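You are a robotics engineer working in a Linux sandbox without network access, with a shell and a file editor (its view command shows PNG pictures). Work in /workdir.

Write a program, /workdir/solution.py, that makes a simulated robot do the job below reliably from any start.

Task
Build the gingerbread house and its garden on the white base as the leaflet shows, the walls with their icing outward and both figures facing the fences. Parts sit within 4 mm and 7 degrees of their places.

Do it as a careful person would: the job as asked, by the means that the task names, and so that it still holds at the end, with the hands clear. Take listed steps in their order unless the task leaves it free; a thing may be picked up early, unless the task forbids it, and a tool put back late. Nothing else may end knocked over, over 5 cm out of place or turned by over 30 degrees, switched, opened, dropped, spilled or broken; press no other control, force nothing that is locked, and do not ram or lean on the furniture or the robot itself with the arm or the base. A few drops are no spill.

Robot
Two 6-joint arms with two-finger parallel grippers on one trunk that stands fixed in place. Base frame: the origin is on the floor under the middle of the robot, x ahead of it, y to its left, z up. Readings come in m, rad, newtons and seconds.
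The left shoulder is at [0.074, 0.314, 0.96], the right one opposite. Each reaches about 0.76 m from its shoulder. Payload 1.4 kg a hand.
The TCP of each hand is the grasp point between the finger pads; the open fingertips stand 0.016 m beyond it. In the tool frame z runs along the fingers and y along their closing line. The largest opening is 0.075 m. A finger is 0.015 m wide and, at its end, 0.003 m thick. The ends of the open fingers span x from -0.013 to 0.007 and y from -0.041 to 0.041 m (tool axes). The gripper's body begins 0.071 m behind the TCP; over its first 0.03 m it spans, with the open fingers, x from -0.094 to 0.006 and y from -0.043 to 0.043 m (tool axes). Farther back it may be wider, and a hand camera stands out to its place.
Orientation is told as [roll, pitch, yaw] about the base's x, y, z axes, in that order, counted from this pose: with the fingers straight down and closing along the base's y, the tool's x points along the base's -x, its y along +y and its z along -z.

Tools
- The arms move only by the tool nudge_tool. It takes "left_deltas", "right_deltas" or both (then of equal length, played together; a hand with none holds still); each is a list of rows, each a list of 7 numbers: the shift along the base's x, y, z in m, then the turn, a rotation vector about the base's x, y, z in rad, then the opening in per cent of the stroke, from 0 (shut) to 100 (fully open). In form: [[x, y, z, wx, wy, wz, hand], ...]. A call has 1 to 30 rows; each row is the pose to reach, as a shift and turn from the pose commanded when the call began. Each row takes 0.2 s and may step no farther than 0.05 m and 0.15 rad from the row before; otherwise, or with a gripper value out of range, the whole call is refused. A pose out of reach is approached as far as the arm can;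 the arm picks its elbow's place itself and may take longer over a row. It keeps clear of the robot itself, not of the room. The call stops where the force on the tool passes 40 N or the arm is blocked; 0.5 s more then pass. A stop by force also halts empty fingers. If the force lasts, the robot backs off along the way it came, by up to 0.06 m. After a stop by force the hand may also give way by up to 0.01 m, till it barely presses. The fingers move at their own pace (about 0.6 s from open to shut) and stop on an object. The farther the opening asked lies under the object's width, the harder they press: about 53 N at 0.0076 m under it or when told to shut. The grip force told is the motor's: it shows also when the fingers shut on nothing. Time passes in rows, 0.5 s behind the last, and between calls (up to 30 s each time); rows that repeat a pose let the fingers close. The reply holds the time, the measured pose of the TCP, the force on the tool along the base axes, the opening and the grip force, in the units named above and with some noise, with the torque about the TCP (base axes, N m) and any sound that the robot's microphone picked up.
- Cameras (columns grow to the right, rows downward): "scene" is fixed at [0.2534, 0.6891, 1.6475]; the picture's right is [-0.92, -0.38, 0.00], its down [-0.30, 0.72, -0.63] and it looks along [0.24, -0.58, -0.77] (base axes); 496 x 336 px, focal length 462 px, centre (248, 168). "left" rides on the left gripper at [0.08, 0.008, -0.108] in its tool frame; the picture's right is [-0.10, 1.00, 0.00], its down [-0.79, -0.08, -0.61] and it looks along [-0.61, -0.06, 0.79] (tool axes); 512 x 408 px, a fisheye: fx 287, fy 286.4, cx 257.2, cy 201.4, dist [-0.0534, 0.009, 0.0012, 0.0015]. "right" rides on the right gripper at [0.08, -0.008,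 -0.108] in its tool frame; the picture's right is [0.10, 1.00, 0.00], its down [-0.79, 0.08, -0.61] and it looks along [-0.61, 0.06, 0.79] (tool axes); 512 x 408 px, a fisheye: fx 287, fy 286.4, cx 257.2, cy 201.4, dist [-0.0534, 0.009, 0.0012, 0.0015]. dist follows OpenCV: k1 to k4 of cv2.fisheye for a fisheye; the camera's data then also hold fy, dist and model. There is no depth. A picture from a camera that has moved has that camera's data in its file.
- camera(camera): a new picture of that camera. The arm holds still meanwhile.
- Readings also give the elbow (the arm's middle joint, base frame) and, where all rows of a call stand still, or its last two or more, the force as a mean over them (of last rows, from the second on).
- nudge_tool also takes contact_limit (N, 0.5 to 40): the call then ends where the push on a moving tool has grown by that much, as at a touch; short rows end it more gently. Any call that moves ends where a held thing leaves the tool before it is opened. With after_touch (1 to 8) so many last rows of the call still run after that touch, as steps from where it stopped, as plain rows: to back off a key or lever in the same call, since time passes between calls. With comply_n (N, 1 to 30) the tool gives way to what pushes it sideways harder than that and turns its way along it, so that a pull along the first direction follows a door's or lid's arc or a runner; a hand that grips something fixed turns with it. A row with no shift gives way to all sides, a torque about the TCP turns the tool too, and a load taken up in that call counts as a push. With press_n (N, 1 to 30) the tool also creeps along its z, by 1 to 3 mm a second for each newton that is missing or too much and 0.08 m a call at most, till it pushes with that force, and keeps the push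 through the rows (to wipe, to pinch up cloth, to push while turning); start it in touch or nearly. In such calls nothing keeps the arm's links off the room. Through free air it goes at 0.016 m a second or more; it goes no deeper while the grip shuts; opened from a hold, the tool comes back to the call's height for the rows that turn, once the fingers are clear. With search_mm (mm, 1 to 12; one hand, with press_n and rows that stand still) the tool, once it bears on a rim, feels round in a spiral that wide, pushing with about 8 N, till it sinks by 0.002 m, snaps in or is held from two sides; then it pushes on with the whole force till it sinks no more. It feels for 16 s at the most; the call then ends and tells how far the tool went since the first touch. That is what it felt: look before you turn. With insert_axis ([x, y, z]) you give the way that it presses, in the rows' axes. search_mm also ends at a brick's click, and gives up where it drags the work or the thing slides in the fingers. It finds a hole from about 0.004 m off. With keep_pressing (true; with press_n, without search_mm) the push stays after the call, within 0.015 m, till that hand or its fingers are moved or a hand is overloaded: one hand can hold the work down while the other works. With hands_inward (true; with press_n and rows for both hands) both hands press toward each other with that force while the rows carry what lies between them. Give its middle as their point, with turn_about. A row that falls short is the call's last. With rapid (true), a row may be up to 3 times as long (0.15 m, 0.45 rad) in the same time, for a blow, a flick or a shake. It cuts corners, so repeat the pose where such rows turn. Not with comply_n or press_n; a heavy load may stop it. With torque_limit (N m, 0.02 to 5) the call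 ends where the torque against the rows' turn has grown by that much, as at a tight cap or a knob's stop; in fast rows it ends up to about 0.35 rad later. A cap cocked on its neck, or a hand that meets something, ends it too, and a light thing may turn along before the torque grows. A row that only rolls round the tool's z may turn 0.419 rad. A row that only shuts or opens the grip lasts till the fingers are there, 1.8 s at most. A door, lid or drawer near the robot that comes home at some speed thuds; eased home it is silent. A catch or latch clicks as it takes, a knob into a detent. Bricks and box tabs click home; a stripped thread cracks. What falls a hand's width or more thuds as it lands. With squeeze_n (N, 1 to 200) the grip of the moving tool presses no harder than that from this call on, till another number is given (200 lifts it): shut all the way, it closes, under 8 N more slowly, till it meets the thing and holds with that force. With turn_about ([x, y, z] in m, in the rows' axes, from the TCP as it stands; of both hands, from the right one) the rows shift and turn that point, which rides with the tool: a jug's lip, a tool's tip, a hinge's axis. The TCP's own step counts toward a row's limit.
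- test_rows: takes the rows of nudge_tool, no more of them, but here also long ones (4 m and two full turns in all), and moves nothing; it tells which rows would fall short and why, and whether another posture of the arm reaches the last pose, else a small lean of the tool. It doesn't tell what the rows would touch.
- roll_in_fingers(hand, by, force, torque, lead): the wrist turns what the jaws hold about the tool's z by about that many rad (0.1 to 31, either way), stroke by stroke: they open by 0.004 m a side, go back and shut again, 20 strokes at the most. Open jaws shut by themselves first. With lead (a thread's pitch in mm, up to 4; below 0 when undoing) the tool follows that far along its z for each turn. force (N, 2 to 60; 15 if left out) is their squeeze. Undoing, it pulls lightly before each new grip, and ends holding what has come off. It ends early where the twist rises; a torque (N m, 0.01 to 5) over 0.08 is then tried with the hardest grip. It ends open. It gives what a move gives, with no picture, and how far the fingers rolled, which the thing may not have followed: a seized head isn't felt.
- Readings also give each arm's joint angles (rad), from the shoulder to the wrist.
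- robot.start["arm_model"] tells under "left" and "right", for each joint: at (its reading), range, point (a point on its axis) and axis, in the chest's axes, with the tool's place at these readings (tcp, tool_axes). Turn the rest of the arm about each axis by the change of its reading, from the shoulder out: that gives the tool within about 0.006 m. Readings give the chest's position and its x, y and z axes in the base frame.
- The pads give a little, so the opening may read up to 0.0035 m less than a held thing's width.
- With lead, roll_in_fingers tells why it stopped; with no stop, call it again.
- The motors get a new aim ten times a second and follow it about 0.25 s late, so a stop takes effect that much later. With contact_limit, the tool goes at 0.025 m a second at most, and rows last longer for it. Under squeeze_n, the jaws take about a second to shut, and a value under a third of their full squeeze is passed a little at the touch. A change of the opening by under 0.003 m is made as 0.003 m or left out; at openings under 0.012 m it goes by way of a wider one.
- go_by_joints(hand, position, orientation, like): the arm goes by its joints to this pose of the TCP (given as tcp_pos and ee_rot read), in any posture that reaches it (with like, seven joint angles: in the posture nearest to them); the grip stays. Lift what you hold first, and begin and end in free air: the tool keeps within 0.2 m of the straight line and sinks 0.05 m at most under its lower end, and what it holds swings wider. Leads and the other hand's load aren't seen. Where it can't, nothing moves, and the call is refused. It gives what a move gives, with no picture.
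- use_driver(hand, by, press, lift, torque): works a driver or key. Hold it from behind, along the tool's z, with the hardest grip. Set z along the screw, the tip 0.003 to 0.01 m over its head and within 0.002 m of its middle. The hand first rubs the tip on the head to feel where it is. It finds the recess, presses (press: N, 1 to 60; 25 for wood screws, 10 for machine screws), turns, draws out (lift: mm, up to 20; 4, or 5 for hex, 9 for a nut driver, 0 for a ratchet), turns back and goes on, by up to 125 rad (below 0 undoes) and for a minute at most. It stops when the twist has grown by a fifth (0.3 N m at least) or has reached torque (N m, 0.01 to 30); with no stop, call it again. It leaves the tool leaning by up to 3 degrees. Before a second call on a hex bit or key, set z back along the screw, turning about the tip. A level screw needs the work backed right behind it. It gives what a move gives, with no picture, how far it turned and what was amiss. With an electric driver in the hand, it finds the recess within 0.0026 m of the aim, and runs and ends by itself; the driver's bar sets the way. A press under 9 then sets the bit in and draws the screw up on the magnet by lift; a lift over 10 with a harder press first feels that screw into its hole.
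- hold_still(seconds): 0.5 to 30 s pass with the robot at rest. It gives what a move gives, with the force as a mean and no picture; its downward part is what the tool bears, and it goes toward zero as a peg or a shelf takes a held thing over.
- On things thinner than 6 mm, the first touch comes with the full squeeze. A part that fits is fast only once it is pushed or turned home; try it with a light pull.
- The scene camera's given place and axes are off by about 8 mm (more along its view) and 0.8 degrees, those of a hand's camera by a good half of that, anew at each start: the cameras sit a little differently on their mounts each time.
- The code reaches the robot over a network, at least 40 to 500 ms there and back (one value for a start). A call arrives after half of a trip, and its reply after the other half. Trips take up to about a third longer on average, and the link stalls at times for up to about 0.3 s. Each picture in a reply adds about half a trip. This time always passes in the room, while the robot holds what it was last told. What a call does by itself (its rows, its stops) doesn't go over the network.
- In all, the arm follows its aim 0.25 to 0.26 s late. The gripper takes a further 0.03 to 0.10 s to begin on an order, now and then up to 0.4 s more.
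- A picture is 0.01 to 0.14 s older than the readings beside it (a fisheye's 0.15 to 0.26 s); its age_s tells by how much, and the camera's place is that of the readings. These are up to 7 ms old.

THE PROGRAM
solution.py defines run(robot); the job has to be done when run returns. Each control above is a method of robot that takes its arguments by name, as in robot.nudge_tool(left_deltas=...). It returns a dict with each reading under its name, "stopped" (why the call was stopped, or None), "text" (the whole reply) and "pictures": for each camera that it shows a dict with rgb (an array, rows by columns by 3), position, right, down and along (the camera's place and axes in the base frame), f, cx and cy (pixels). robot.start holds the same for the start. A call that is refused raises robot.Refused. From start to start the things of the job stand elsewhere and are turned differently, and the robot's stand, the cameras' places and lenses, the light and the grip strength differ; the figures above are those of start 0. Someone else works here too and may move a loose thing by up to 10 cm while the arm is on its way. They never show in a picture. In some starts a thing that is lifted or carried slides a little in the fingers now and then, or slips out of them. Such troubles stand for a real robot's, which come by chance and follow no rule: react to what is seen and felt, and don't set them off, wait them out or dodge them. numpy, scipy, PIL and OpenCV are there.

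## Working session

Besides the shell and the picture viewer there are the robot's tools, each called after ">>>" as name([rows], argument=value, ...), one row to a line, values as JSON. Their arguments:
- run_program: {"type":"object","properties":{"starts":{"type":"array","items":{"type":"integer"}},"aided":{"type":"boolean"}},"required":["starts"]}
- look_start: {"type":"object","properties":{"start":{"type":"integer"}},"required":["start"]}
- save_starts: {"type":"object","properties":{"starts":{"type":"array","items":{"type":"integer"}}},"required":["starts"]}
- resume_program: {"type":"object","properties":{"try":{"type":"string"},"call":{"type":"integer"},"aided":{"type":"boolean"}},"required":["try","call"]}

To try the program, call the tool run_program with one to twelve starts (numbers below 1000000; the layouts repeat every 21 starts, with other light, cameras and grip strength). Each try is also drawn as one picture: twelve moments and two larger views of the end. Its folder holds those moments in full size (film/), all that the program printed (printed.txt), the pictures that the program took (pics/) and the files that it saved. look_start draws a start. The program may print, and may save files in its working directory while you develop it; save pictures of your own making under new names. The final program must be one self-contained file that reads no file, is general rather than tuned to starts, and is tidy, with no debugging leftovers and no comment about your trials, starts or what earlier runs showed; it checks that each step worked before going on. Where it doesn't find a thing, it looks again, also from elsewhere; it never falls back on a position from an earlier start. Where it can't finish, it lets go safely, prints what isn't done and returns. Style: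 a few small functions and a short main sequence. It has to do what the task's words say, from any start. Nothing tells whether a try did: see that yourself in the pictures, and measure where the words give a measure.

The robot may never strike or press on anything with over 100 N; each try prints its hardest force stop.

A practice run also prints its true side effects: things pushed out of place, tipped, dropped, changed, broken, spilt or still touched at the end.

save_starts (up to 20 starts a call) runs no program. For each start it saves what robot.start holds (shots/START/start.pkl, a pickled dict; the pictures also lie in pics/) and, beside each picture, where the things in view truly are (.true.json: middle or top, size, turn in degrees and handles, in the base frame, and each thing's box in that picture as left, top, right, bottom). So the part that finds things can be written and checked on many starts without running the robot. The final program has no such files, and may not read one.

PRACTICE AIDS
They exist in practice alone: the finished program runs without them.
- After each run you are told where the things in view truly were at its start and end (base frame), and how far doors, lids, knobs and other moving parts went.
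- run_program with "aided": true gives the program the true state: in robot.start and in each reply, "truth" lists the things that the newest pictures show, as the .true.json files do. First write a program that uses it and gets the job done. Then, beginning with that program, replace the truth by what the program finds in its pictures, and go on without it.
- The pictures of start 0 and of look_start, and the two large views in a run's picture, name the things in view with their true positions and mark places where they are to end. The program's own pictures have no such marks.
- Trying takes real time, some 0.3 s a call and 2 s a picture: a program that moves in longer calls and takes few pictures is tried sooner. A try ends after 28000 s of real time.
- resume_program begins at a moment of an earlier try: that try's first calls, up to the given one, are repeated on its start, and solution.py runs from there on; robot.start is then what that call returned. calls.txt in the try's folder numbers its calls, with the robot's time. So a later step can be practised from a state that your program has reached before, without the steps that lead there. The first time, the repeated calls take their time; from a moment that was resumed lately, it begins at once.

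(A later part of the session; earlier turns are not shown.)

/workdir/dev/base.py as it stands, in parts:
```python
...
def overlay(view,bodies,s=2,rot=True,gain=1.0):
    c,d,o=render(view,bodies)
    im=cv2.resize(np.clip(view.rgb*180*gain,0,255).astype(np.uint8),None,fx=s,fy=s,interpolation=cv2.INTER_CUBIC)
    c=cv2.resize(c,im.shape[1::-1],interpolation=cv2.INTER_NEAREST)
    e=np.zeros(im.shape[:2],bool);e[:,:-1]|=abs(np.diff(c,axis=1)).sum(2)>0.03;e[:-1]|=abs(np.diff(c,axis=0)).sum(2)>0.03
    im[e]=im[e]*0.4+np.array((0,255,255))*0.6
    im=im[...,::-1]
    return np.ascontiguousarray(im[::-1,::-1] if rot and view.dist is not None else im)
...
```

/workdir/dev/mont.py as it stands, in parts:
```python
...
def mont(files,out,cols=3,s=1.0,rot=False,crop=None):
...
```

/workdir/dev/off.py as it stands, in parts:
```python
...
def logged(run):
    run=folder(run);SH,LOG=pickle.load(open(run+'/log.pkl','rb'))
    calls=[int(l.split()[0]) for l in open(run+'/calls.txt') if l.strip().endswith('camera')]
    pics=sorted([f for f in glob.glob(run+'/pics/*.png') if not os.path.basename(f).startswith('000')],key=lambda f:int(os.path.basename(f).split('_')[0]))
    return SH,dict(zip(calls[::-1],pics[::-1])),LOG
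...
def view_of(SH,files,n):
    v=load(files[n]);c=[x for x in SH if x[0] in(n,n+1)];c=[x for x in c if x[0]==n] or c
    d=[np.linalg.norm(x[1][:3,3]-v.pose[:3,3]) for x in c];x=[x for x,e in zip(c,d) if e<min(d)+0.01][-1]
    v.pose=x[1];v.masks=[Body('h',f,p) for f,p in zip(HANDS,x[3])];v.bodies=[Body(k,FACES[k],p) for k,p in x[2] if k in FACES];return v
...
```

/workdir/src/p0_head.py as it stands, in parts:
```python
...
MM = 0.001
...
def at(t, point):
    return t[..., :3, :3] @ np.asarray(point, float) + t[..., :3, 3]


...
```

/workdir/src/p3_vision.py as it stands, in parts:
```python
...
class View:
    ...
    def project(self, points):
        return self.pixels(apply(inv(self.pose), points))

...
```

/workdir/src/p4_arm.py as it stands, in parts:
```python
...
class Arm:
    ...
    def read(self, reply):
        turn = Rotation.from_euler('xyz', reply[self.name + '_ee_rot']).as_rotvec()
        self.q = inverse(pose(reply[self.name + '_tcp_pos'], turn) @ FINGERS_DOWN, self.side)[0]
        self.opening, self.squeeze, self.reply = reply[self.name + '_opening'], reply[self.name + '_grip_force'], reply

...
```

>>> run_program(starts=[12,13,15,16], aided=true)

```text
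start 12: the program ran to its end; ended at 400 s after 117 calls; force stops 0; side effects: none; picture: runs/037_start12/film.png
truly, at the start (base frame, m): gingerbread gable middle [0.635, 0.195, 0.807], turned -90.0 degrees; gingerbread wall middle [0.525, 0.195, 0.784], turned -90.0 degrees; gingerbread roof panel middle [0.537, -0.298, 0.764], turned 0.0 degrees; gingerbread figure middle [0.41, 0.237, 0.787], turned -90.0 degrees; wafer fence middle [0.38, 0.005, 0.772], turned -90.0 degrees; gingerbread gable middle [0.58, 0.195, 0.807], turned -90.0 degrees; gingerbread wall middle [0.47, 0.195, 0.784], turned -90.0 degrees; gingerbread roof panel middle [0.695, -0.353, 0.764], turned -94.0 degrees; gingerbread figure middle [0.41, 0.153, 0.787], turned -90.0 degrees; wafer fence middle [0.38, -0.105, 0.772], turned -90.0 degrees; chocolate chimney middle [0.734, -0.185, 0.753], turned -97.0 degrees; forked tree half middle [0.38, -0.215, 0.792], turned -90.0 degrees; pointed tree half middle [0.38, -0.318, 0.799], turned -90.0 degrees; peppermint stick middle [0.45, -0.335, 0.787], turned -90.0 degrees; pastry board middle [0.52, -0.05, 0.754], turned -90.0 degrees; grooved house base middle [0.56, -0.05, 0.763], turned -90.0 degrees
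truly, at the end (base frame, m): gingerbread gable middle [0.635, 0.195, 0.807], turned -90.0 degrees; gingerbread wall middle [0.525, 0.195, 0.784], turned -90.0 degrees; gingerbread roof panel middle [0.573, -0.298, 0.764], turned 0.0 degrees; gingerbread figure middle [0.41, 0.237, 0.787], turned -90.0 degrees; wafer fence middle [0.38, 0.005, 0.772], turned -90.0 degrees; gingerbread gable middle [0.58, 0.195, 0.807], turned -90.0 degrees; gingerbread wall middle [0.47, 0.195, 0.784], turned -90.0 degrees; gingerbread roof panel middle [0.695, -0.353, 0.764], turned -94.0 degrees; gingerbread figure middle [0.41, 0.153, 0.787], turned -90.0 degrees; wafer fence middle [0.38, -0.105, 0.772], turned -90.0 degrees; chocolate chimney middle [0.727, -0.187, 0.753], turned -101.0 degrees; forked tree half middle [0.38, -0.215, 0.792], turned -90.0 degrees; pointed tree half middle [0.38, -0.318, 0.799], turned -90.0 degrees; peppermint stick middle [0.45, -0.335, 0.787], turned -90.0 degrees; pastry board middle [0.52, -0.05, 0.754], turned -90.0 degrees; grooved house base middle [0.56, -0.05, 0.763], turned -90.0 degrees

start 13: the program ran to its end; ended at 287 s after 96 calls; force stops 0; side effects: none; picture: runs/037_start13/film.png
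truly, at the start (base frame, m): gingerbread gable middle [0.685, 0.295, 0.807], turned -90.0 degrees; gingerbread wall middle [0.575, 0.295, 0.784], turned -90.0 degrees; gingerbread roof panel middle [0.587, -0.198, 0.764], turned 0.0 degrees; gingerbread figure middle [0.46, 0.337, 0.787], turned -90.0 degrees; wafer fence middle [0.43, 0.105, 0.772], turned -90.0 degrees; gingerbread gable middle [0.63, 0.295, 0.807], turned -90.0 degrees; gingerbread wall middle [0.52, 0.295, 0.784], turned -90.0 degrees; gingerbread roof panel middle [0.732, -0.195, 0.764], turned 61.0 degrees; gingerbread figure middle [0.46, 0.253, 0.787], turned -90.0 degrees; wafer fence middle [0.43, -0.005, 0.772], turned -90.0 degrees; chocolate chimney middle [0.498, -0.158, 0.772], turned -90.0 degrees; forked tree half middle [0.43, -0.115, 0.792], turned -90.0 degrees; pointed tree half middle [0.43, -0.218, 0.799], turned -90.0 degrees; peppermint stick middle [0.5, -0.235, 0.787], turned -90.0 degrees; pastry board middle [0.57, 0.05, 0.754], turned -90.0 degrees; grooved house base middle [0.61, 0.05, 0.763], turned -90.0 degrees
truly, at the end (base frame, m): gingerbread gable middle [0.685, 0.295, 0.807], turned -90.0 degrees; gingerbread wall middle [0.575, 0.295, 0.784], turned -90.0 degrees; gingerbread roof panel middle [0.535, -0.007, 0.786], turned 60.0 degrees; gingerbread figure middle [0.46, 0.337, 0.787], turned -90.0 degrees; wafer fence middle [0.43, 0.105, 0.772], turned -90.0 degrees; gingerbread gable middle [0.63, 0.295, 0.807], turned -90.0 degrees; gingerbread wall middle [0.52, 0.295, 0.784], turned -90.0 degrees; gingerbread roof panel middle [0.718, -0.196, 0.764], turned 62.0 degrees; gingerbread figure middle [0.46, 0.253, 0.787], turned -90.0 degrees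; wafer fence middle [0.43, -0.005, 0.772], turned -90.0 degrees; chocolate chimney middle [0.498, -0.158, 0.772], turned -90.0 degrees; forked tree half middle [0.43, -0.115, 0.792], turned -90.0 degrees; pointed tree half middle [0.43, -0.218, 0.799], turned -90.0 degrees; peppermint stick middle [0.5, -0.235, 0.787], turned -90.0 degrees

start 15: the program ran to its end; ended at 384 s after 107 calls; force stops 0; side effects: none; picture: runs/037_start15/film.png
truly, at the start (base frame, m): gingerbread gable middle [0.585, 0.345, 0.807], turned -90.0 degrees; gingerbread wall middle [0.475, 0.345, 0.784], turned -90.0 degrees; gingerbread roof panel middle [0.487, -0.148, 0.764], turned 0.0 degrees; gingerbread figure middle [0.36, 0.387, 0.787], turned -90.0 degrees; wafer fence middle [0.33, 0.155, 0.772], turned -90.0 degrees; gingerbread gable middle [0.53, 0.345, 0.807], turned -90.0 degrees; gingerbread wall middle [0.42, 0.345, 0.784], turned -90.0 degrees; gingerbread roof panel middle [0.597, -0.148, 0.764], turned 0.0 degrees; gingerbread figure middle [0.36, 0.303, 0.787], turned -90.0 degrees; wafer fence middle [0.33, 0.045, 0.772], turned -90.0 degrees; chocolate chimney middle [0.685, -0.091, 0.753], turned -63.0 degrees; forked tree half middle [0.33, -0.065, 0.792], turned -90.0 degrees; pointed tree half middle [0.33, -0.168, 0.799], turned -90.0 degrees; peppermint stick middle [0.4, -0.185, 0.787], turned -90.0 degrees; pastry board middle [0.47, 0.1, 0.754], turned -90.0 degrees; grooved house base middle [0.51, 0.1, 0.763], turned -90.0 degrees
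truly, at the end (base frame, m): gingerbread gable middle [0.585, 0.345, 0.807], turned -90.0 degrees; gingerbread wall middle [0.475, 0.345, 0.784], turned -90.0 degrees; gingerbread roof panel middle [0.487, -0.148, 0.764], turned 0.0 degrees; gingerbread figure middle [0.36, 0.387, 0.787], turned -90.0 degrees; wafer fence middle [0.33, 0.155, 0.772], turned -90.0 degrees; gingerbread gable middle [0.53, 0.345, 0.807], turned -90.0 degrees; gingerbread wall middle [0.42, 0.345, 0.784], turned -90.0 degrees; gingerbread roof panel middle [0.597, -0.148, 0.764], turned 0.0 degrees; gingerbread figure middle [0.36, 0.303, 0.787], turned -90.0 degrees; wafer fence middle [0.33, 0.045, 0.772], turned -90.0 degrees; chocolate chimney middle [0.683, -0.104, 0.753], turned -61.0 degrees; forked tree half middle [0.33, -0.065, 0.792], turned -90.0 degrees; pointed tree half middle [0.33, -0.168, 0.799], turned -90.0 degrees; peppermint stick middle [0.4, -0.185, 0.787], turned -90.0 degrees

start 16: the program ran to its end; ended at 303 s after 115 calls; force stops 0; side effects: none; picture: runs/037_start16/film.png
truly, at the start (base frame, m): gingerbread gable middle [0.685, 0.245, 0.807], turned -90.0 degrees; gingerbread wall middle [0.575, 0.245, 0.784], turned -90.0 degrees; gingerbread roof panel middle [0.587, -0.248, 0.764], turned 0.0 degrees; gingerbread figure middle [0.46, 0.287, 0.787], turned -90.0 degrees; wafer fence middle [0.43, 0.055, 0.772], turned -90.0 degrees; gingerbread gable middle [0.63, 0.245, 0.807], turned -90.0 degrees; gingerbread wall middle [0.52, 0.245, 0.784], turned -90.0 degrees; gingerbread roof panel middle [0.757, -0.237, 0.763], turned -9.0 degrees; gingerbread figure middle [0.46, 0.203, 0.787], turned -90.0 degrees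; wafer fence middle [0.43, -0.055, 0.772], turned -90.0 degrees; chocolate chimney middle [0.483, -0.199, 0.772], turned 79.0 degrees; forked tree half middle [0.43, -0.165, 0.792], turned -90.0 degrees; pointed tree half middle [0.43, -0.268, 0.799], turned -90.0 degrees; peppermint stick middle [0.5, -0.285, 0.787], turned -90.0 degrees; pastry board middle [0.57, 0.0, 0.754], turned -90.0 degrees; grooved house base middle [0.61, 0.0, 0.763], turned -90.0 degrees
truly, at the end (base frame, m): gingerbread gable middle [0.685, 0.245, 0.807], turned -90.0 degrees; gingerbread wall middle [0.575, 0.245, 0.784], turned -90.0 degrees; gingerbread roof panel middle [0.533, -0.001, 0.786], turned 29.0 degrees; gingerbread figure middle [0.46, 0.287, 0.787], turned -90.0 degrees; wafer fence middle [0.43, 0.055, 0.772], turned -90.0 degrees; gingerbread gable middle [0.63, 0.245, 0.807], turned -90.0 degrees; gingerbread wall middle [0.52, 0.245, 0.784], turned -90.0 degrees; gingerbread roof panel middle [0.756, -0.238, 0.763], turned -9.0 degrees; gingerbread figure middle [0.46, 0.203, 0.787], turned -90.0 degrees; wafer fence middle [0.43, -0.055, 0.772], turned -90.0 degrees; chocolate chimney middle [0.483, -0.199, 0.772], turned 79.0 degrees; forked tree half middle [0.43, -0.165, 0.792], turned -90.0 degrees; pointed tree half middle [0.43, -0.268, 0.799], turned -90.0 degrees; peppermint stick middle [0.5, -0.285, 0.787], turned -90.0 degrees
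```

```bash
cd /workdir; for s in 12 13 15 16; do echo == $s; grep -v -e 'look \[' -e ' hold ' -e ' cage ' -e pinch -e lifted -e ' rest ' -e guess -e ' home ' -e ' hover ' -e ' down ' -e stance -e calibrated runs/037_start$s/out.txt | cut -c1-170 | sed 's/  */ /g' | head -30; done
```

```text
== 12
[51] CHECKPOINT found real 251 cpu 53 clock 157
[51] FOUND roof [ 13.7 -248.9 0. ] [ 0.5 0.2 90.1] | est-true [-25.3 -6.3 0. ] yaw -3.4 tilt 0/0
[51] FOUND roof [ 135.7 -304. 0.9] [ 0.1 -0.3 175.7] | est-true [-29. -13.8 0.9] yaw -3.8 tilt 0/0
[51] FOUND chimney [ 153.3 -134.7 3.2] [72.5 63.7 63.9] | est-true [-20.5 -17.7 2.2] yaw -3.9 tilt 90/90
[51] drag [-6.5 14.3 9.3] [-33.2 -37.4 0. ] tilt 34 (array([0.1, 1.2, 0.9, 0.4, 1.7, 1.8]), np.float64(0.02166426705053476))
[61] press [2.8, 1.0, 0.7] [2.6 0.8 6. ] [0. 0. 0.] 
[62] dragged [-3.8, -0.5, 0.5] [-35.8 -34.7 -6.3] [0. 0. 0.] 
[117] Traceback (most recent call last):
 File "solution.py", line 1628, in run
 drag(S,far);note('AFTER',inv(S.board.pose)@far.pose,far);checkpoint(S,'dragged')
 ~~~~^^^^^^^
 File "solution.py", line 1469, in drag
 find(scene, part)
 ~~~~^^^^^^^^^^^^^
 File "solution.py", line 1067, in find
 raise Trouble(f'the {part.name} was not found')
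<run_path>.Trouble: the chimney was not found

[117] END real 505 cpu 131
== 13
[40] CHECKPOINT found real 185 cpu 21 clock 120
[40] FOUND roof [ -22.4 -249.2 -0.9] [-0.1 -0. 90.1] | est-true [16.9 10.7 -0.9] yaw 3.1 tilt 0/0
[40] FOUND roof [ 122.8 -245.9 0.2] [ 0.2 1. 151.6] | est-true [16.8 18.7 0.2] yaw 3.6 tilt 1/0
[40] FOUND chimney [-111.3 -208.7 -0.4] [ 0. -0. -0.1] | est-true [14.9 6.4 -0.4] yaw 2.9 tilt 0/0
[40] roof [ 0. 0. 19.] r c3.3 tilt 23 camdn lean 0/0 open 40/40 to [-76. -56.]
[63] placed 0.91 off 0.34 [-0.9 1. -0.4] [ 0.1 -0.1 -0.3] | est-true [ 6.5 8.4 -0.4] yaw 2.8 tilt 0/0
[63] CHECKPOINT put real 275 cpu 39 clock 183
[63] drag [45.5 26.6 7. ] [-49.2 -8.8 0. ] tilt 30 (array([0.1, 1.2, 0.9, 0.6, 1.6, 1.6]), np.float64(0.02204306613362689))
[73] press [1.9, -1.0, 0.8] [1.9 1.4 5.3] [0. 0. 0.] 
[75] dragged [0.9, 0.0, -0.3] [-48.1 -8.2 -1.4] [0. 0. 0.] 
[80] AFTER [ 115.4 -246.5 1.1] [ 0.3 0.4 151.4] | est-true [16.4 18.6 1.1] yaw 3.4 tilt 0/0
[80] CHECKPOINT dragged real 325 cpu 44 clock 235
[80] drag [45.5 19. 7. ] [-49.2 -8.9 0. ] tilt 30 (array([ 0.2, 1.2, 0.9, 0.5, 1.5, -1.8]), np.float64(0.027368192443210485))
[88] press [1.8, 0.7, 0.1] [1. 0.9 6. ] [0. 0. 0.] 
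[90] dragged [-0.5, 0.8, 0.7] [-48.8 -8.7 -1.4] [0. 0. 0.] 
[95] AFTER [ 108.5 -246.8 0.7] [ 0.6 1. 152. ] | est-true [16.6 18. 0.7] yaw 3.0 tilt 1/0
[95] CHECKPOINT dragged real 363 cpu 48 clock 278
[96] END real 368 cpu 48
== 15
[55] CHECKPOINT found real 274 cpu 52 clock 187
[55] FOUND roof [ -22.8 -249.2 -0.7] [ 0.3 -0.2 90. ] | est-true [-1.3 3. -0.7] yaw 0.3 tilt 0/0
[55] FOUND roof [ 87.8 -248.9 -0.5] [-0.2 0.4 89.8] | est-true [-0.7 4. -0.5] yaw 0.1 tilt 0/0
[55] FOUND chimney [ 156.1 -202.6 3.6] [55.9 87.1 87.1] | est-true [-2.5 2.1 2.6] yaw -2.0 tilt 90/90
[55] drag [-2.9 14.3 6. ] [ -9.8 -49. 0. ] tilt 36 (array([0.2, 1.2, 0.9, 0.5, 1.6, 1.4]), np.float64(0.021694213787075926))
[65] press [0.3, 0.6, 0.9] [1.8 2.4 5.4] [0. 0. 0.] 
[66] dragged [-2.6, -0.3, 0.1] [-10.7 -48.2 -5.2] [0. 0. 0.] 
[87] AFTER [ 157.5 -203.1 1.3] [-22.3 87.9 22.4] | est-true [-1.8 4.8 0.3] yaw -8.3 tilt 90/90
[87] CHECKPOINT dragged real 394 cpu 83 clock 307
[87] drag [-12.3 -10. 14. ] [ -9.7 -49. 0. ] tilt 38 (array([0.3, 1.3, 0.9, 0.4, 1.6, 1.5]), np.float64(0.020987052840803325))
[95] press [-2.6, -1.1, 1.9] [4.1 0.9 9.8] [0. 0. 0.] 
[96] dragged [-1.7, -0.7, 0.2] [-11.7 -46.4 -5.2] [0. 0. 0.] 
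[105] AFTER [ 153.3 -212.9 4. ] [52.5 90.4 90.4] | est-true [-4.1 6.2 3. ] yaw 0.8 tilt 90/90
[105] CHECKPOINT dragged real 455 cpu 104 clock 367
[107] END real 464 cpu 104
== 16
[39] CHECKPOINT found real 174 cpu 20 clock 110
[39] FOUND roof [ -22.5 -248.6 -0.8] [ 0.7 0.2 90.1] | est-true [-4.2 -2.1 -0.8] yaw 0.1 tilt 1/0
[39] FOUND roof [ 144.5 -237.7 -0.8] [ 9.6 10.9 81.2] | est-true [-4.4 -2.1 -0.1] yaw 0.8 tilt 13/14
[39] FOUND chimney [-126.5 -199.8 -0. ] [ -0.3 0.1 168.5] | est-true [-4.3 -2.2 -0. ] yaw -0.5 tilt 0/0
[39] roof [ 0. 0. 19.] r c3.3 tilt 23 camdn lean 0/0 open 40/40 to [-76. 0.]
[72] placed 0.92 off 0.39 [-0.6 1.5 -0.7] [ 0.1 -0.2 -0.3] | est-true [-4.7 -1.3 -0.7] yaw 0.7 tilt 0/0
[72] CHECKPOINT put real 287 cpu 38 clock 186
[72] drag [ 2. 27.1 6.9] [-49.8 -4.4 0. ] tilt 42 (array([ 0.2, 1.2, 0.9, 0.2, 1.6, -1.6]), np.float64(0.02786862426421061))
[81] press [2.3, 0.9, 0.4] [2. 0.2 4.7] [0. 0. 0.] 
[83] dragged [2.7, -0.2, -0.3] [-48.3 -6.6 -1.2] [0. 0. 0.] 
[88] AFTER [ 144.8 -238. -0.7] [ 9. 11. 80.8] | est-true [-4.3 -2.3 0. ] yaw 0.4 tilt 13/14
[88] CHECKPOINT dragged real 329 cpu 42 clock 232
[88] drag [-34.3 27.4 7.6] [-49.8 -4.4 0. ] tilt 39 (array([ 0.1, 1.2, 1. , 0.3, 1.7, -1.8]), np.float64(0.03037270151960231))
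[94] press [-6.2, -1.5, 0.8] [1.1 0.2 3.1] [0. 0. 0.] 
[95] press [-5.5, -0.9, 1.7] [ 3.1 -0. 6.3] [0. 0. 0.] 
[97] dragged [3.4, 0.1, -0.1] [-47.1 -5.7 -0.3] [0. 0. 0.] 
[114] AFTER [ 143.3 -238. -0.1] [10.5 10.8 81.6] | est-true [-4.6 -1.5 0.6] yaw 1.2 tilt 14/14
[114] CHECKPOINT dragged real 392 cpu 54 clock 296
[115] END real 397 cpu 55
```

```bash
cd /workdir; grep guess runs/037_start12/out.txt | awk '{print $1,$3}' | awk '{a[$1]=a[$1]" "$2} END{for(k in a)print k,a[k]}' | sort -t[ -k2 -n | cut -c1-80 | head -14; grep guess runs/037_start12/out.txt | grep -e '^\[51\]' -e '^\[67\]' -e '^\[71\]' | sed 's/  */ /g' | cut -c1-120 | sort -k3 -r | head -8; grep camera runs/037_start12/calls.txt | awk '{printf $1" "}' | cut -c1-200; cat > tmp/v.py <<'E'
exec(open('/workdir/dev/off.py').read())
SH,files,LOG=logged(sys.argv[1]);ims=[]
for n in map(int,sys.argv[4:]):
    v=view_of(SH,files,n);u=v.project(at(v.bodies[0].pose,(float(sys.argv[2])*MM,float(sys.argv[3])*MM,0))[None])[0];s=5
    ims.append(cv2.getRectSubPix(overlay(v,[],s,rot=False,gain=min(2.2,0.8/np.percentile(v.rgb,80))),(400,400),tuple(map(float,(u+.5)*s)))[::-1,::-1].copy())
mont(ims,'/workdir/tmp/m.png',4)
E
```

```text
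[31]  0.98
[35]  0.88
[39]  0.12 0.12
[43]  0.00 0.00 0.00 0.00
[47]  0.20 0.20 0.33 0.17 0.17 0.27 0.13 0.10 0.10 0.18
[51]  0.16 0.16 0.51 0.34 0.17 0.17 0.09 0.09 0.19 0.16
[67]  0.50 0.27 0.65 0.20 0.20 0.12 0.19 0.19 0.23 0.23
[71]  0.37 0.20 0.10 0.16 0.16 0.12 0.12 0.24 0.24 0.08
[83]  0.13 0.14 0.14 0.17 0.17 0.21 0.21
[87]  0.08 0.09 0.06 0.14 0.14 0.09 0.09 0.09 0.13 0.03
[94]  0.05 0.05 0.00 0.00 0.00 0.00
[113]  0.17 0.17 0.11 0.11 0.10 0.08
[67] guess 0.65 [ 147.9 -133.1 2. ] [ 8.9 89.6 -9.1] | est-true [-19. -15.2 1. ] yaw 41.6 tilt 90/90
[51] guess 0.51 [ 153.3 -134.7 3.2] [72.5 63.7 63.9] | est-true [-20.5 -17.7 2.2] yaw -3.9 tilt 90/90
[67] guess 0.50 [ 146.8 -131.6 3.1] [73.9 61.8 61.7] | est-true [-19.9 -13.1 2. ] yaw -2.7 tilt 90/90
[71] guess 0.37 [ 146.8 -131.4 3. ] [74.4 60.8 60.9] | est-true [-20. -13.4 2. ] yaw -3.9 tilt 90/90
[51] guess 0.34 [ 188.9 -139.7 3.5] [ 65.5 -74.9 -74.9] | est-true [-24.4 -17.2 2.5] yaw -4.2 tilt 90/90
[67] guess 0.27 [ 181.9 -138.4 3. ] [ 63.4 -77.5 -77.6] | est-true [-24.1 -12.2 2. ] yaw -3.8 tilt 90/90
[71] guess 0.24 [ 152.5 -124.6 27.6] [180. 0.7 -0. ] | est-true [-33.3 -1.7 6.6] yaw 7.9 tilt 180/90
[71] guess 0.24 [ 152.5 -124.6 27.6] [ 0.7 -180. 0.1] | est-true [-33.3 -1.7 6.6] yaw 7.9 tilt 180/90
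4 6 9 12 14 16 20 22 24 27 29 31 33 35 37 39 41 43 45 47 49 51 65 67 69 71 73 75 77 79 81 83 85 87 92 94 96 98 101 103 106 108 111 113 115 117 
```

```bash
cd /workdir; python3 tmp/v.py 037_12 165 -135 49 51 65 67 69 71 45 47
```

```text
(no output)
```

View /workdir/tmp/m.png

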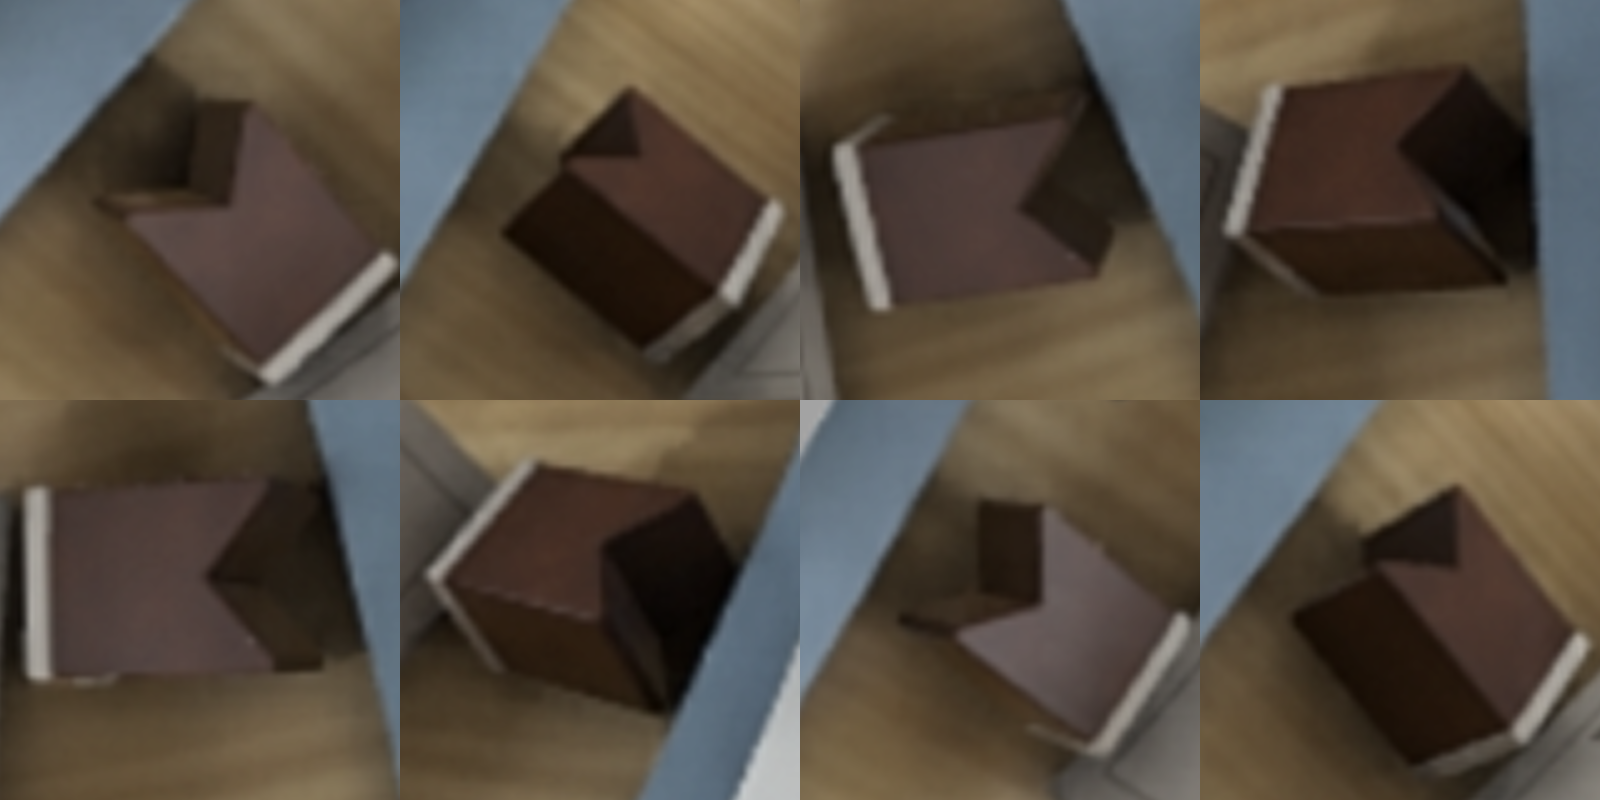

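```bash
cd /workdir; wc -l src/*.py; cat src/p0_head.py src/p1_kin.py src/p2_model.py
```

```text
   82 src/p0_head.py
   42 src/p1_kin.py
  149 src/p2_model.py
  300 src/p3_vision.py
  172 src/p4_arm.py
   79 src/p5_room.py
  176 src/p6a_scene.py
   66 src/p6b_find.py
  147 src/p7_plan.py
  255 src/p8_skills.py
   80 src/p9_main.py
 1548 total
"""Builds the gingerbread house and its garden as the leaflet shows."""
import collections
import functools
import itertools
import re

import cv2
import numpy as np
from scipy.ndimage import gaussian_filter1d
from scipy.optimize import least_squares
from scipy.spatial.transform import Rotation

MM = 0.001
DEG = np.pi / 180
X, Y, Z = np.eye(3)


class Trouble(Exception):
    """A step did not work out."""


class Lost(Trouble):
    """A part is not where it was thought to be."""

    def __init__(self, part):
        super().__init__(f'the {part.name} is lost')
        self.part = part


# ---------------------------------------------------------------- poses

def pose(place=(0, 0, 0), turn=(0, 0, 0)):
    """4 x 4 pose(s) from place(s) and rotation vector(s)."""
    place, turn = np.broadcast_arrays(np.asarray(place, float), np.asarray(turn, float))
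    out = np.zeros(place.shape[:-1] + (4, 4))
    out[..., :3, :3] = Rotation.from_rotvec(turn.reshape(-1, 3).copy()).as_matrix().reshape(out.shape[:-2] + (3, 3))
    out[..., :3, 3] = place
    out[..., 3, 3] = 1
    return out


def spin(axis, angle):
    return pose(turn=np.multiply.outer(angle, axis))


def inv(t):
    out = np.zeros_like(t)
    out[..., :3, :3] = np.swapaxes(t[..., :3, :3], -1, -2)
    out[..., :3, 3] = -np.einsum('...ji,...j->...i', t[..., :3, :3], t[..., :3, 3])
    out[..., 3, 3] = 1
    return out


def apply(t, points):
    return np.asarray(points) @ np.swapaxes(t[..., :3, :3], -1, -2) + t[..., None, :3, 3]


def at(t, point):
    return t[..., :3, :3] @ np.asarray(point, float) + t[..., :3, 3]


def rotvec(t):
    return Rotation.from_matrix(t[..., :3, :3]).as_rotvec()


def unit(v):
    return v / (np.linalg.norm(v, axis=-1, keepdims=True) + 1e-12)


def blend(a, b, share):
    """Poses on the straight way from pose a to pose b."""
    share = np.asarray(share, float)[..., None]
    out = pose(turn=share * rotvec(b @ inv(a))) @ a
    out[..., :3, 3] = a[:3, 3] + share * (b[:3, 3] - a[:3, 3])
    return out


def gap(a, b):
    """Distance and angle between two poses."""
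    d = inv(a) @ b
    return np.linalg.norm(d[:3, 3]), np.linalg.norm(rotvec(d))


# ---------------------------------------------------------------- the arms' kinematics

UPPER_ARM, FOREARM, WRIST, ELBOW_ZERO = 0.264, 0.25224, 0.074, 0.24017
FLANGE = pose((0.044, 0, 0.1663))
FINGERS_DOWN = spin(Y, np.pi)
JOINT_MIN = np.array([-2.58, -1.53, 0.4, -1.535, 0.15, -2.059])
JOINT_MAX = np.array([3.01, 2.05, 3.05, 1.535, 2.99, 2.059])


def shoulder(side):
    return np.array([0.06, 0.3 * side, 0.96])


def links(q, side):
    """Shoulder, elbow, first wrist joint and wrist centre; side is 1 for the left arm, -1 for the right."""
    out = np.stack([np.cos(q[..., 0]), -side * np.sin(q[..., 0]), 0 * q[..., 0]], -1)
    points = [shoulder(side) + 0.02 * out]
    for length, lean in ((UPPER_ARM, q[..., 1]), (FOREARM, q[..., 1] + q[..., 2] - ELBOW_ZERO), (WRIST, q[..., 1:4].sum(-1))):
        points.append(points[-1] + length * (np.sin(lean)[..., None] * out + np.cos(lean)[..., None] * Z))
    return points


def forward(q, side):
    return (pose(links(q, side)[-1], -side * q[..., :1] * Z) @ spin(Y, q[..., 1:4].sum(-1) - np.pi)
            @ spin(X, side * (q[..., 4] - np.pi / 2)) @ spin(Z, side * q[..., 5]) @ FINGERS_DOWN @ FLANGE)


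def inverse(t, side):
    """Joint angles for tool pose(s), and the reach to spare in m (negative when out of reach)."""
    wrist = t @ inv(FLANGE) @ FINGERS_DOWN
    v = wrist[..., :3, 3] - shoulder(side)
    heading = np.arctan2(v[..., 1], v[..., 0])
    m = spin(Z, -heading) @ wrist
    lean = np.arctan2(m[..., 0, 2], m[..., 2, 2]) + np.pi
    r = np.hypot(v[..., 0], v[..., 1]) - 0.02 - WRIST * np.sin(lean)
    h = v[..., 2] - WRIST * np.cos(lean)
    bend = np.arccos(np.clip((r * r + h * h - UPPER_ARM ** 2 - FOREARM ** 2) / (2 * UPPER_ARM * FOREARM), -1, 1))
    lift = np.arctan2(r, h) - np.arctan2(FOREARM * np.sin(bend), UPPER_ARM + FOREARM * np.cos(bend))
    q = np.stack([-side * heading, lift, bend + ELBOW_ZERO, lean - lift - bend - ELBOW_ZERO,
                  np.pi / 2 - side * np.arcsin(np.clip(m[..., 1, 2], -1, 1)), side * np.arctan2(m[..., 1, 0], m[..., 1, 1])], -1)
    return q, UPPER_ARM + FOREARM - np.hypot(r, h)


# ---------------------------------------------------------------- shapes (drawn in mm; colours relative to the base's white)

WHITE, HOLE, BLUE, WOOD = (1, 1, 1), (.27, .27, .27), (.45, .48, .52), (.58, .44, .29)
DOUGH, GREEN, PINK, COCOA = (.73, .45, .25), (.32, .54, .27), (.82, .56, .58), (.38, .25, .21)
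RED, YELLOW, GREY = (.7, .15, .14), (.8, .58, .12), (.3, .3, .31)
BASE_TOP, RACK_TOP, GROOVE, THICK = 22, 10, 14, 7


def box(x, y, dx, dy):
    return np.array([(-1, -1), (1, -1), (1, 1), (-1, 1)]) * (dx / 2, dy / 2) + (x, y)


def disc(x, y, radius, corners=12):
    angles = np.arange(corners) * 2 * np.pi / corners
    return np.c_[np.cos(angles), np.sin(angles)] * radius + (x, y)


def mirrored(half):
    """A whole outline from its right half, listed from the foot up."""
    return np.array(half + [(-a, b) for a, b in half[::-1] if a], float)


def level(outline, z):
    return np.c_[outline, np.full(len(outline), z)]


def upright(outline, x):
    return np.c_[np.full(len(outline), x), outline]


class Face:
    """A flat polygon, counter-clockwise from outside, possibly with holes."""

    def __init__(self, corners, colour, holes=()):
        self.colour = np.array(colour, np.float32)
        self.normal = unit(np.cross(corners, np.roll(corners, -1, 0)).sum(0))
        self.loops = [np.vstack([np.linspace(a, b, int(np.linalg.norm(b - a) / 12) + 1, endpoint=False)
                                 for a, b in zip(loop, np.roll(loop, -1, 0))]) * MM for loop in (corners, *holes)]


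def loft(low, high, colour, lid=None):
    sides = zip(low, np.roll(low, -1, 0), np.roll(high, -1, 0), high)
    return [Face(low[::-1], colour), Face(high, lid or colour)] + [Face(np.array(side), colour) for side in sides]


def block(outline, z0, z1, colour, lid=None):
    return loft(level(outline, z0), level(outline, z1), colour, lid)


def plate(outline, colour, icing, sides=(-1,)):
    """A part that stands in the y-z plane, with its icing toward -x or on both sides."""
    return (loft(upright(outline, -THICK / 2), upright(outline, THICK / 2), colour)
            + [Face(upright(patch, side * (THICK / 2 + 0.4 + 0.03 * i))[::side], tint) for i, (patch, tint) in enumerate(icing) for side in sides])


def stroke(a, b, width=2.0):
    side = unit(np.array([b[1] - a[1], a[0] - b[0]])) * width / 2
    return np.array([a + side, b + side, b - side, a - side])


def slotted(outline, top, slots, colour, bevel):
    """A slab with slots (x, y, length along x, length along y) whose rims are bevelled."""
    inside = outline + 4 * np.sign(outline.mean(0) - outline)
    layers = [Face(level(edge, z), colour, [level(box(x, y, dx + wider, dy + wider), z) for x, y, dx, dy in slots])
              for edge, z, wider in ((outline, top, 2 * bevel), (inside, top - bevel, 0))]
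    return block(outline, 0, top, colour)[2:] + layers + [Face(level(inside, top - bevel - 0.2), np.multiply(colour, HOLE))]


def outline_points(faces):
    return np.vstack([loop for face in faces for loop in face.loops])


def skin(faces, spacing=7 * MM):
    """Points spread over the faces of a thing."""
    points = [outline_points(faces)]
    for loop in (face.loops[0] for face in faces):
        points += [loop + (loop.mean(0) - loop) * share for share in (0.25, 0.5, 0.75)]
    points = np.vstack(points)
    return points[np.unique(np.round(points / spacing), axis=0, return_index=True)[1]]


class Body:
    """A rigid thing with a pose in the robot's base frame."""

    def __init__(self, name, faces, place):
        self.name, self.faces, self.pose, self.points = name, faces, place, outline_points(faces)
        self.foot, self.seat, self.mishaps = self.points[self.points[:, 2] < 1 * MM], None, 0

    @property
    def middle(self):
        return at(self.pose, (self.points.min(0) + self.points.max(0)) / 2)


OUTLINES = {
    'gable': mirrored([(52, 0), (52, 40.5), (71.5, 63.7), (66, 68.3), (59.4, 60.4), (0, 110)]),
    'wall': box(0, 32, 91, 64),
    'figure': mirrored([(17, 0), (17, 14), (12, 39), (25, 39), (25, 50), (5, 50), (10, 56), (10, 63), (6, 68.5), (0, 70)]),
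    'fence': mirrored([(33, 0), (33, 33), (26.4, 39.5), (19.8, 33), (13.2, 39.5), (6.6, 33), (0, 39.5)]),
    'forked tree': mirrored([(18, 0), (18, 17), (32.5, 17), (16.4, 48), (25.4, 48), (8, 80), (5.5, 80), (4, 78), (4, 44)]),
    'pointed tree': mirrored([(4, 44), (4, 0), (18, 0), (18, 17), (32.5, 17), (16.4, 48), (25.4, 48), (0, 93.5)]),
}
RINGS = [0, *range(8, 63, 6), 70]
CHIMNEY = mirrored([(0, 11.4), (14.3, 0), (14.3, 36.5)])
DOOR = mirrored([(13, 17), (13, 44.5), (11.3, 51), (6.5, 55.8), (0, 57.5)])
WAVE = np.c_[np.linspace(-60.5, 60.5, 37), 2.8 * np.cos(np.linspace(0, 12 * np.pi, 37))]
WAVES = [np.vstack([WAVE + (0, y - 1.1), WAVE[::-1] + (0, y + 1.1)]) * s for y in (16, 30.3) for s in (1, -1)]
GARLANDS = [(stroke((8 * s, z), (y * s, z - 5.5)), WHITE) for s in (1, -1) for y, z in ((27, 25), (21, 56))]
SHAPES = {
    'gable': plate(OUTLINES['gable'], DOUGH, [(stroke((2 * s, 101.7), (54 * s, 57.6)), WHITE) for s in (1, -1)]
                   + [(disc(0, 78.8, 10), WHITE), (disc(0, 78.8, 8), DOUGH), (disc(0, 78.8, 6.5), RED)]
                   + [(disc(32 * s, 38, 4.8), GREEN) for s in (1, -1)] + [(stroke(a, b), WHITE) for a, b in zip(DOOR, DOOR[1:])]),
    'wall': plate(OUTLINES['wall'], DOUGH, [(box(21 * s, 39.5, 24, 26), WHITE) for s in (1, -1)]
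                  + [(box(21 * s + y, 39.5 + z, 9, 10), YELLOW) for s in (1, -1) for y in (5.5, -5.5) for z in (6, -6)]),
    'figure': plate(OUTLINES['figure'], DOUGH, [(stroke((19 * s, 39.5), (19 * s, 48.5)), WHITE) for s in (1, -1)]
                    + [(stroke((0, 26.3), (13.5 * s, 19.3)), WHITE) for s in (1, -1)] + [(disc(0, z, 2.6), RED) for z in (34, 42.5)]
                    + [(disc(3.7 * s, 63, 1.5), WHITE) for s in (1, -1)]),
    'fence': plate(OUTLINES['fence'], PINK, [(stroke((-30, z), (30, z), 1.6), WHITE) for z in (20.4, 29)], (-1, 1)),
    'forked tree': plate(OUTLINES['forked tree'], GREEN, GARLANDS),
    'pointed tree': plate(OUTLINES['pointed tree'], GREEN, GARLANDS),
    'stick': [face for i, (low, high) in enumerate(zip(RINGS, RINGS[1:])) for face in block(disc(0, 0, 6), low, high, (WHITE, RED)[i % 2])],
    'roof': block(box(0, 0, 130, 76), 0, THICK, DOUGH) + block(disc(0, 0, 10), THICK, 17, RED)
            + loft(level(disc(0, 0, 10), 17), level(disc(0, 0, 6.5), 24), RED) + [Face(level(wave, THICK + 0.6), WHITE) for wave in WAVES]
            + [Face(level(disc(x * s, 0, 6.2), THICK + 0.8), tint) for x, tint in ((28.3, YELLOW), (50.3, GREEN)) for s in (1, -1)],
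    'chimney': loft(upright(CHIMNEY, -12.3), upright(CHIMNEY, 12.3), COCOA) + block(box(0, 0, 26, 30), 36.5, 40, (1.35,) * 3, WHITE),
}
BASE_SLOTS = [(84.5, 0, 8, 106), (-14.5, 0, 8, 106), (35, 44.5, 99, 8), (35, -44.5, 99, 8), (40, -114, 8, 38), (40, -114, 38, 8),
              (0, 112, 8, 36), (-45, -114, 8, 36), (-90, 52, 8, 68), (-90, -52, 8, 68), (-85, 120, 13.5, 13.5)]
BASE = slotted(box(0, 0, 220, 300), BASE_TOP, BASE_SLOTS, WHITE, 1.2)
RACKED = [('gable', 75, 245), ('gable', 20, 245), ('wall', -35, 245), ('wall', -90, 245), ('figure', -150, 203), ('figure', -150, 287),
          ('fence', -180, 55), ('fence', -180, -55), ('forked tree', -180, -165), ('pointed tree', -180, -268), ('stick', -110, -285)]
RACK_SLOTS = [(x, y, 10, 3 + 2 * abs(OUTLINES[kind][OUTLINES[kind][:, 1] == 0, 0]).max()) for kind, x, y in RACKED[:-1]]
BOARD = (block(box(-40, 0, 360, 660), -12, 0, BLUE) + slotted(box(-39, 245, 272, 150), RACK_TOP, RACK_SLOTS[:6], WOOD, 0.1)
         + slotted(box(-180, -100, 40, 410), RACK_TOP, RACK_SLOTS[6:], WOOD, 0.1) + block(disc(-110, -285, 15), 0, 16, WOOD))
TABLE = block(box(-15, 50, 430, 790), -40, -12, WOOD)


def finger(side):
    """A finger of the shut hand in the tool's frame, from its sections (z, far x, inner y, outer y)."""
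    sections = [level(box((far + 6.5) / 2, side * (inner + outer) / 2, 6.5 - far, outer - inner), z)
                for z, far, inner, outer in ((-71, -93, 2.5, 24), (-57, -93, 2.5, 24), (-35, -50, 1.7, 17.5), (-10, -28, 0.8, 7), (15, -6, 0, 2))]
    return [face for a, b in zip(sections, sections[1:]) for face in loft(a, b, GREY)]


FINGERS = [finger(1), finger(-1)]
PALM = block(box(-44, 0, 100, 86), -90, -63, GREY) + block(disc(-44, 0, 30), -200, -90, GREY) + block(box(-80, 0, 24, 44), -122, -90, GREY)
CUBE = block(box(0, 0, 70, 70), -35, 35, GREY)
CAMERA = block(box(35, 0, 100, 22), -122, -110, GREY) + block(box(88, 0, 32, 44), -130, -96, GREY)
```

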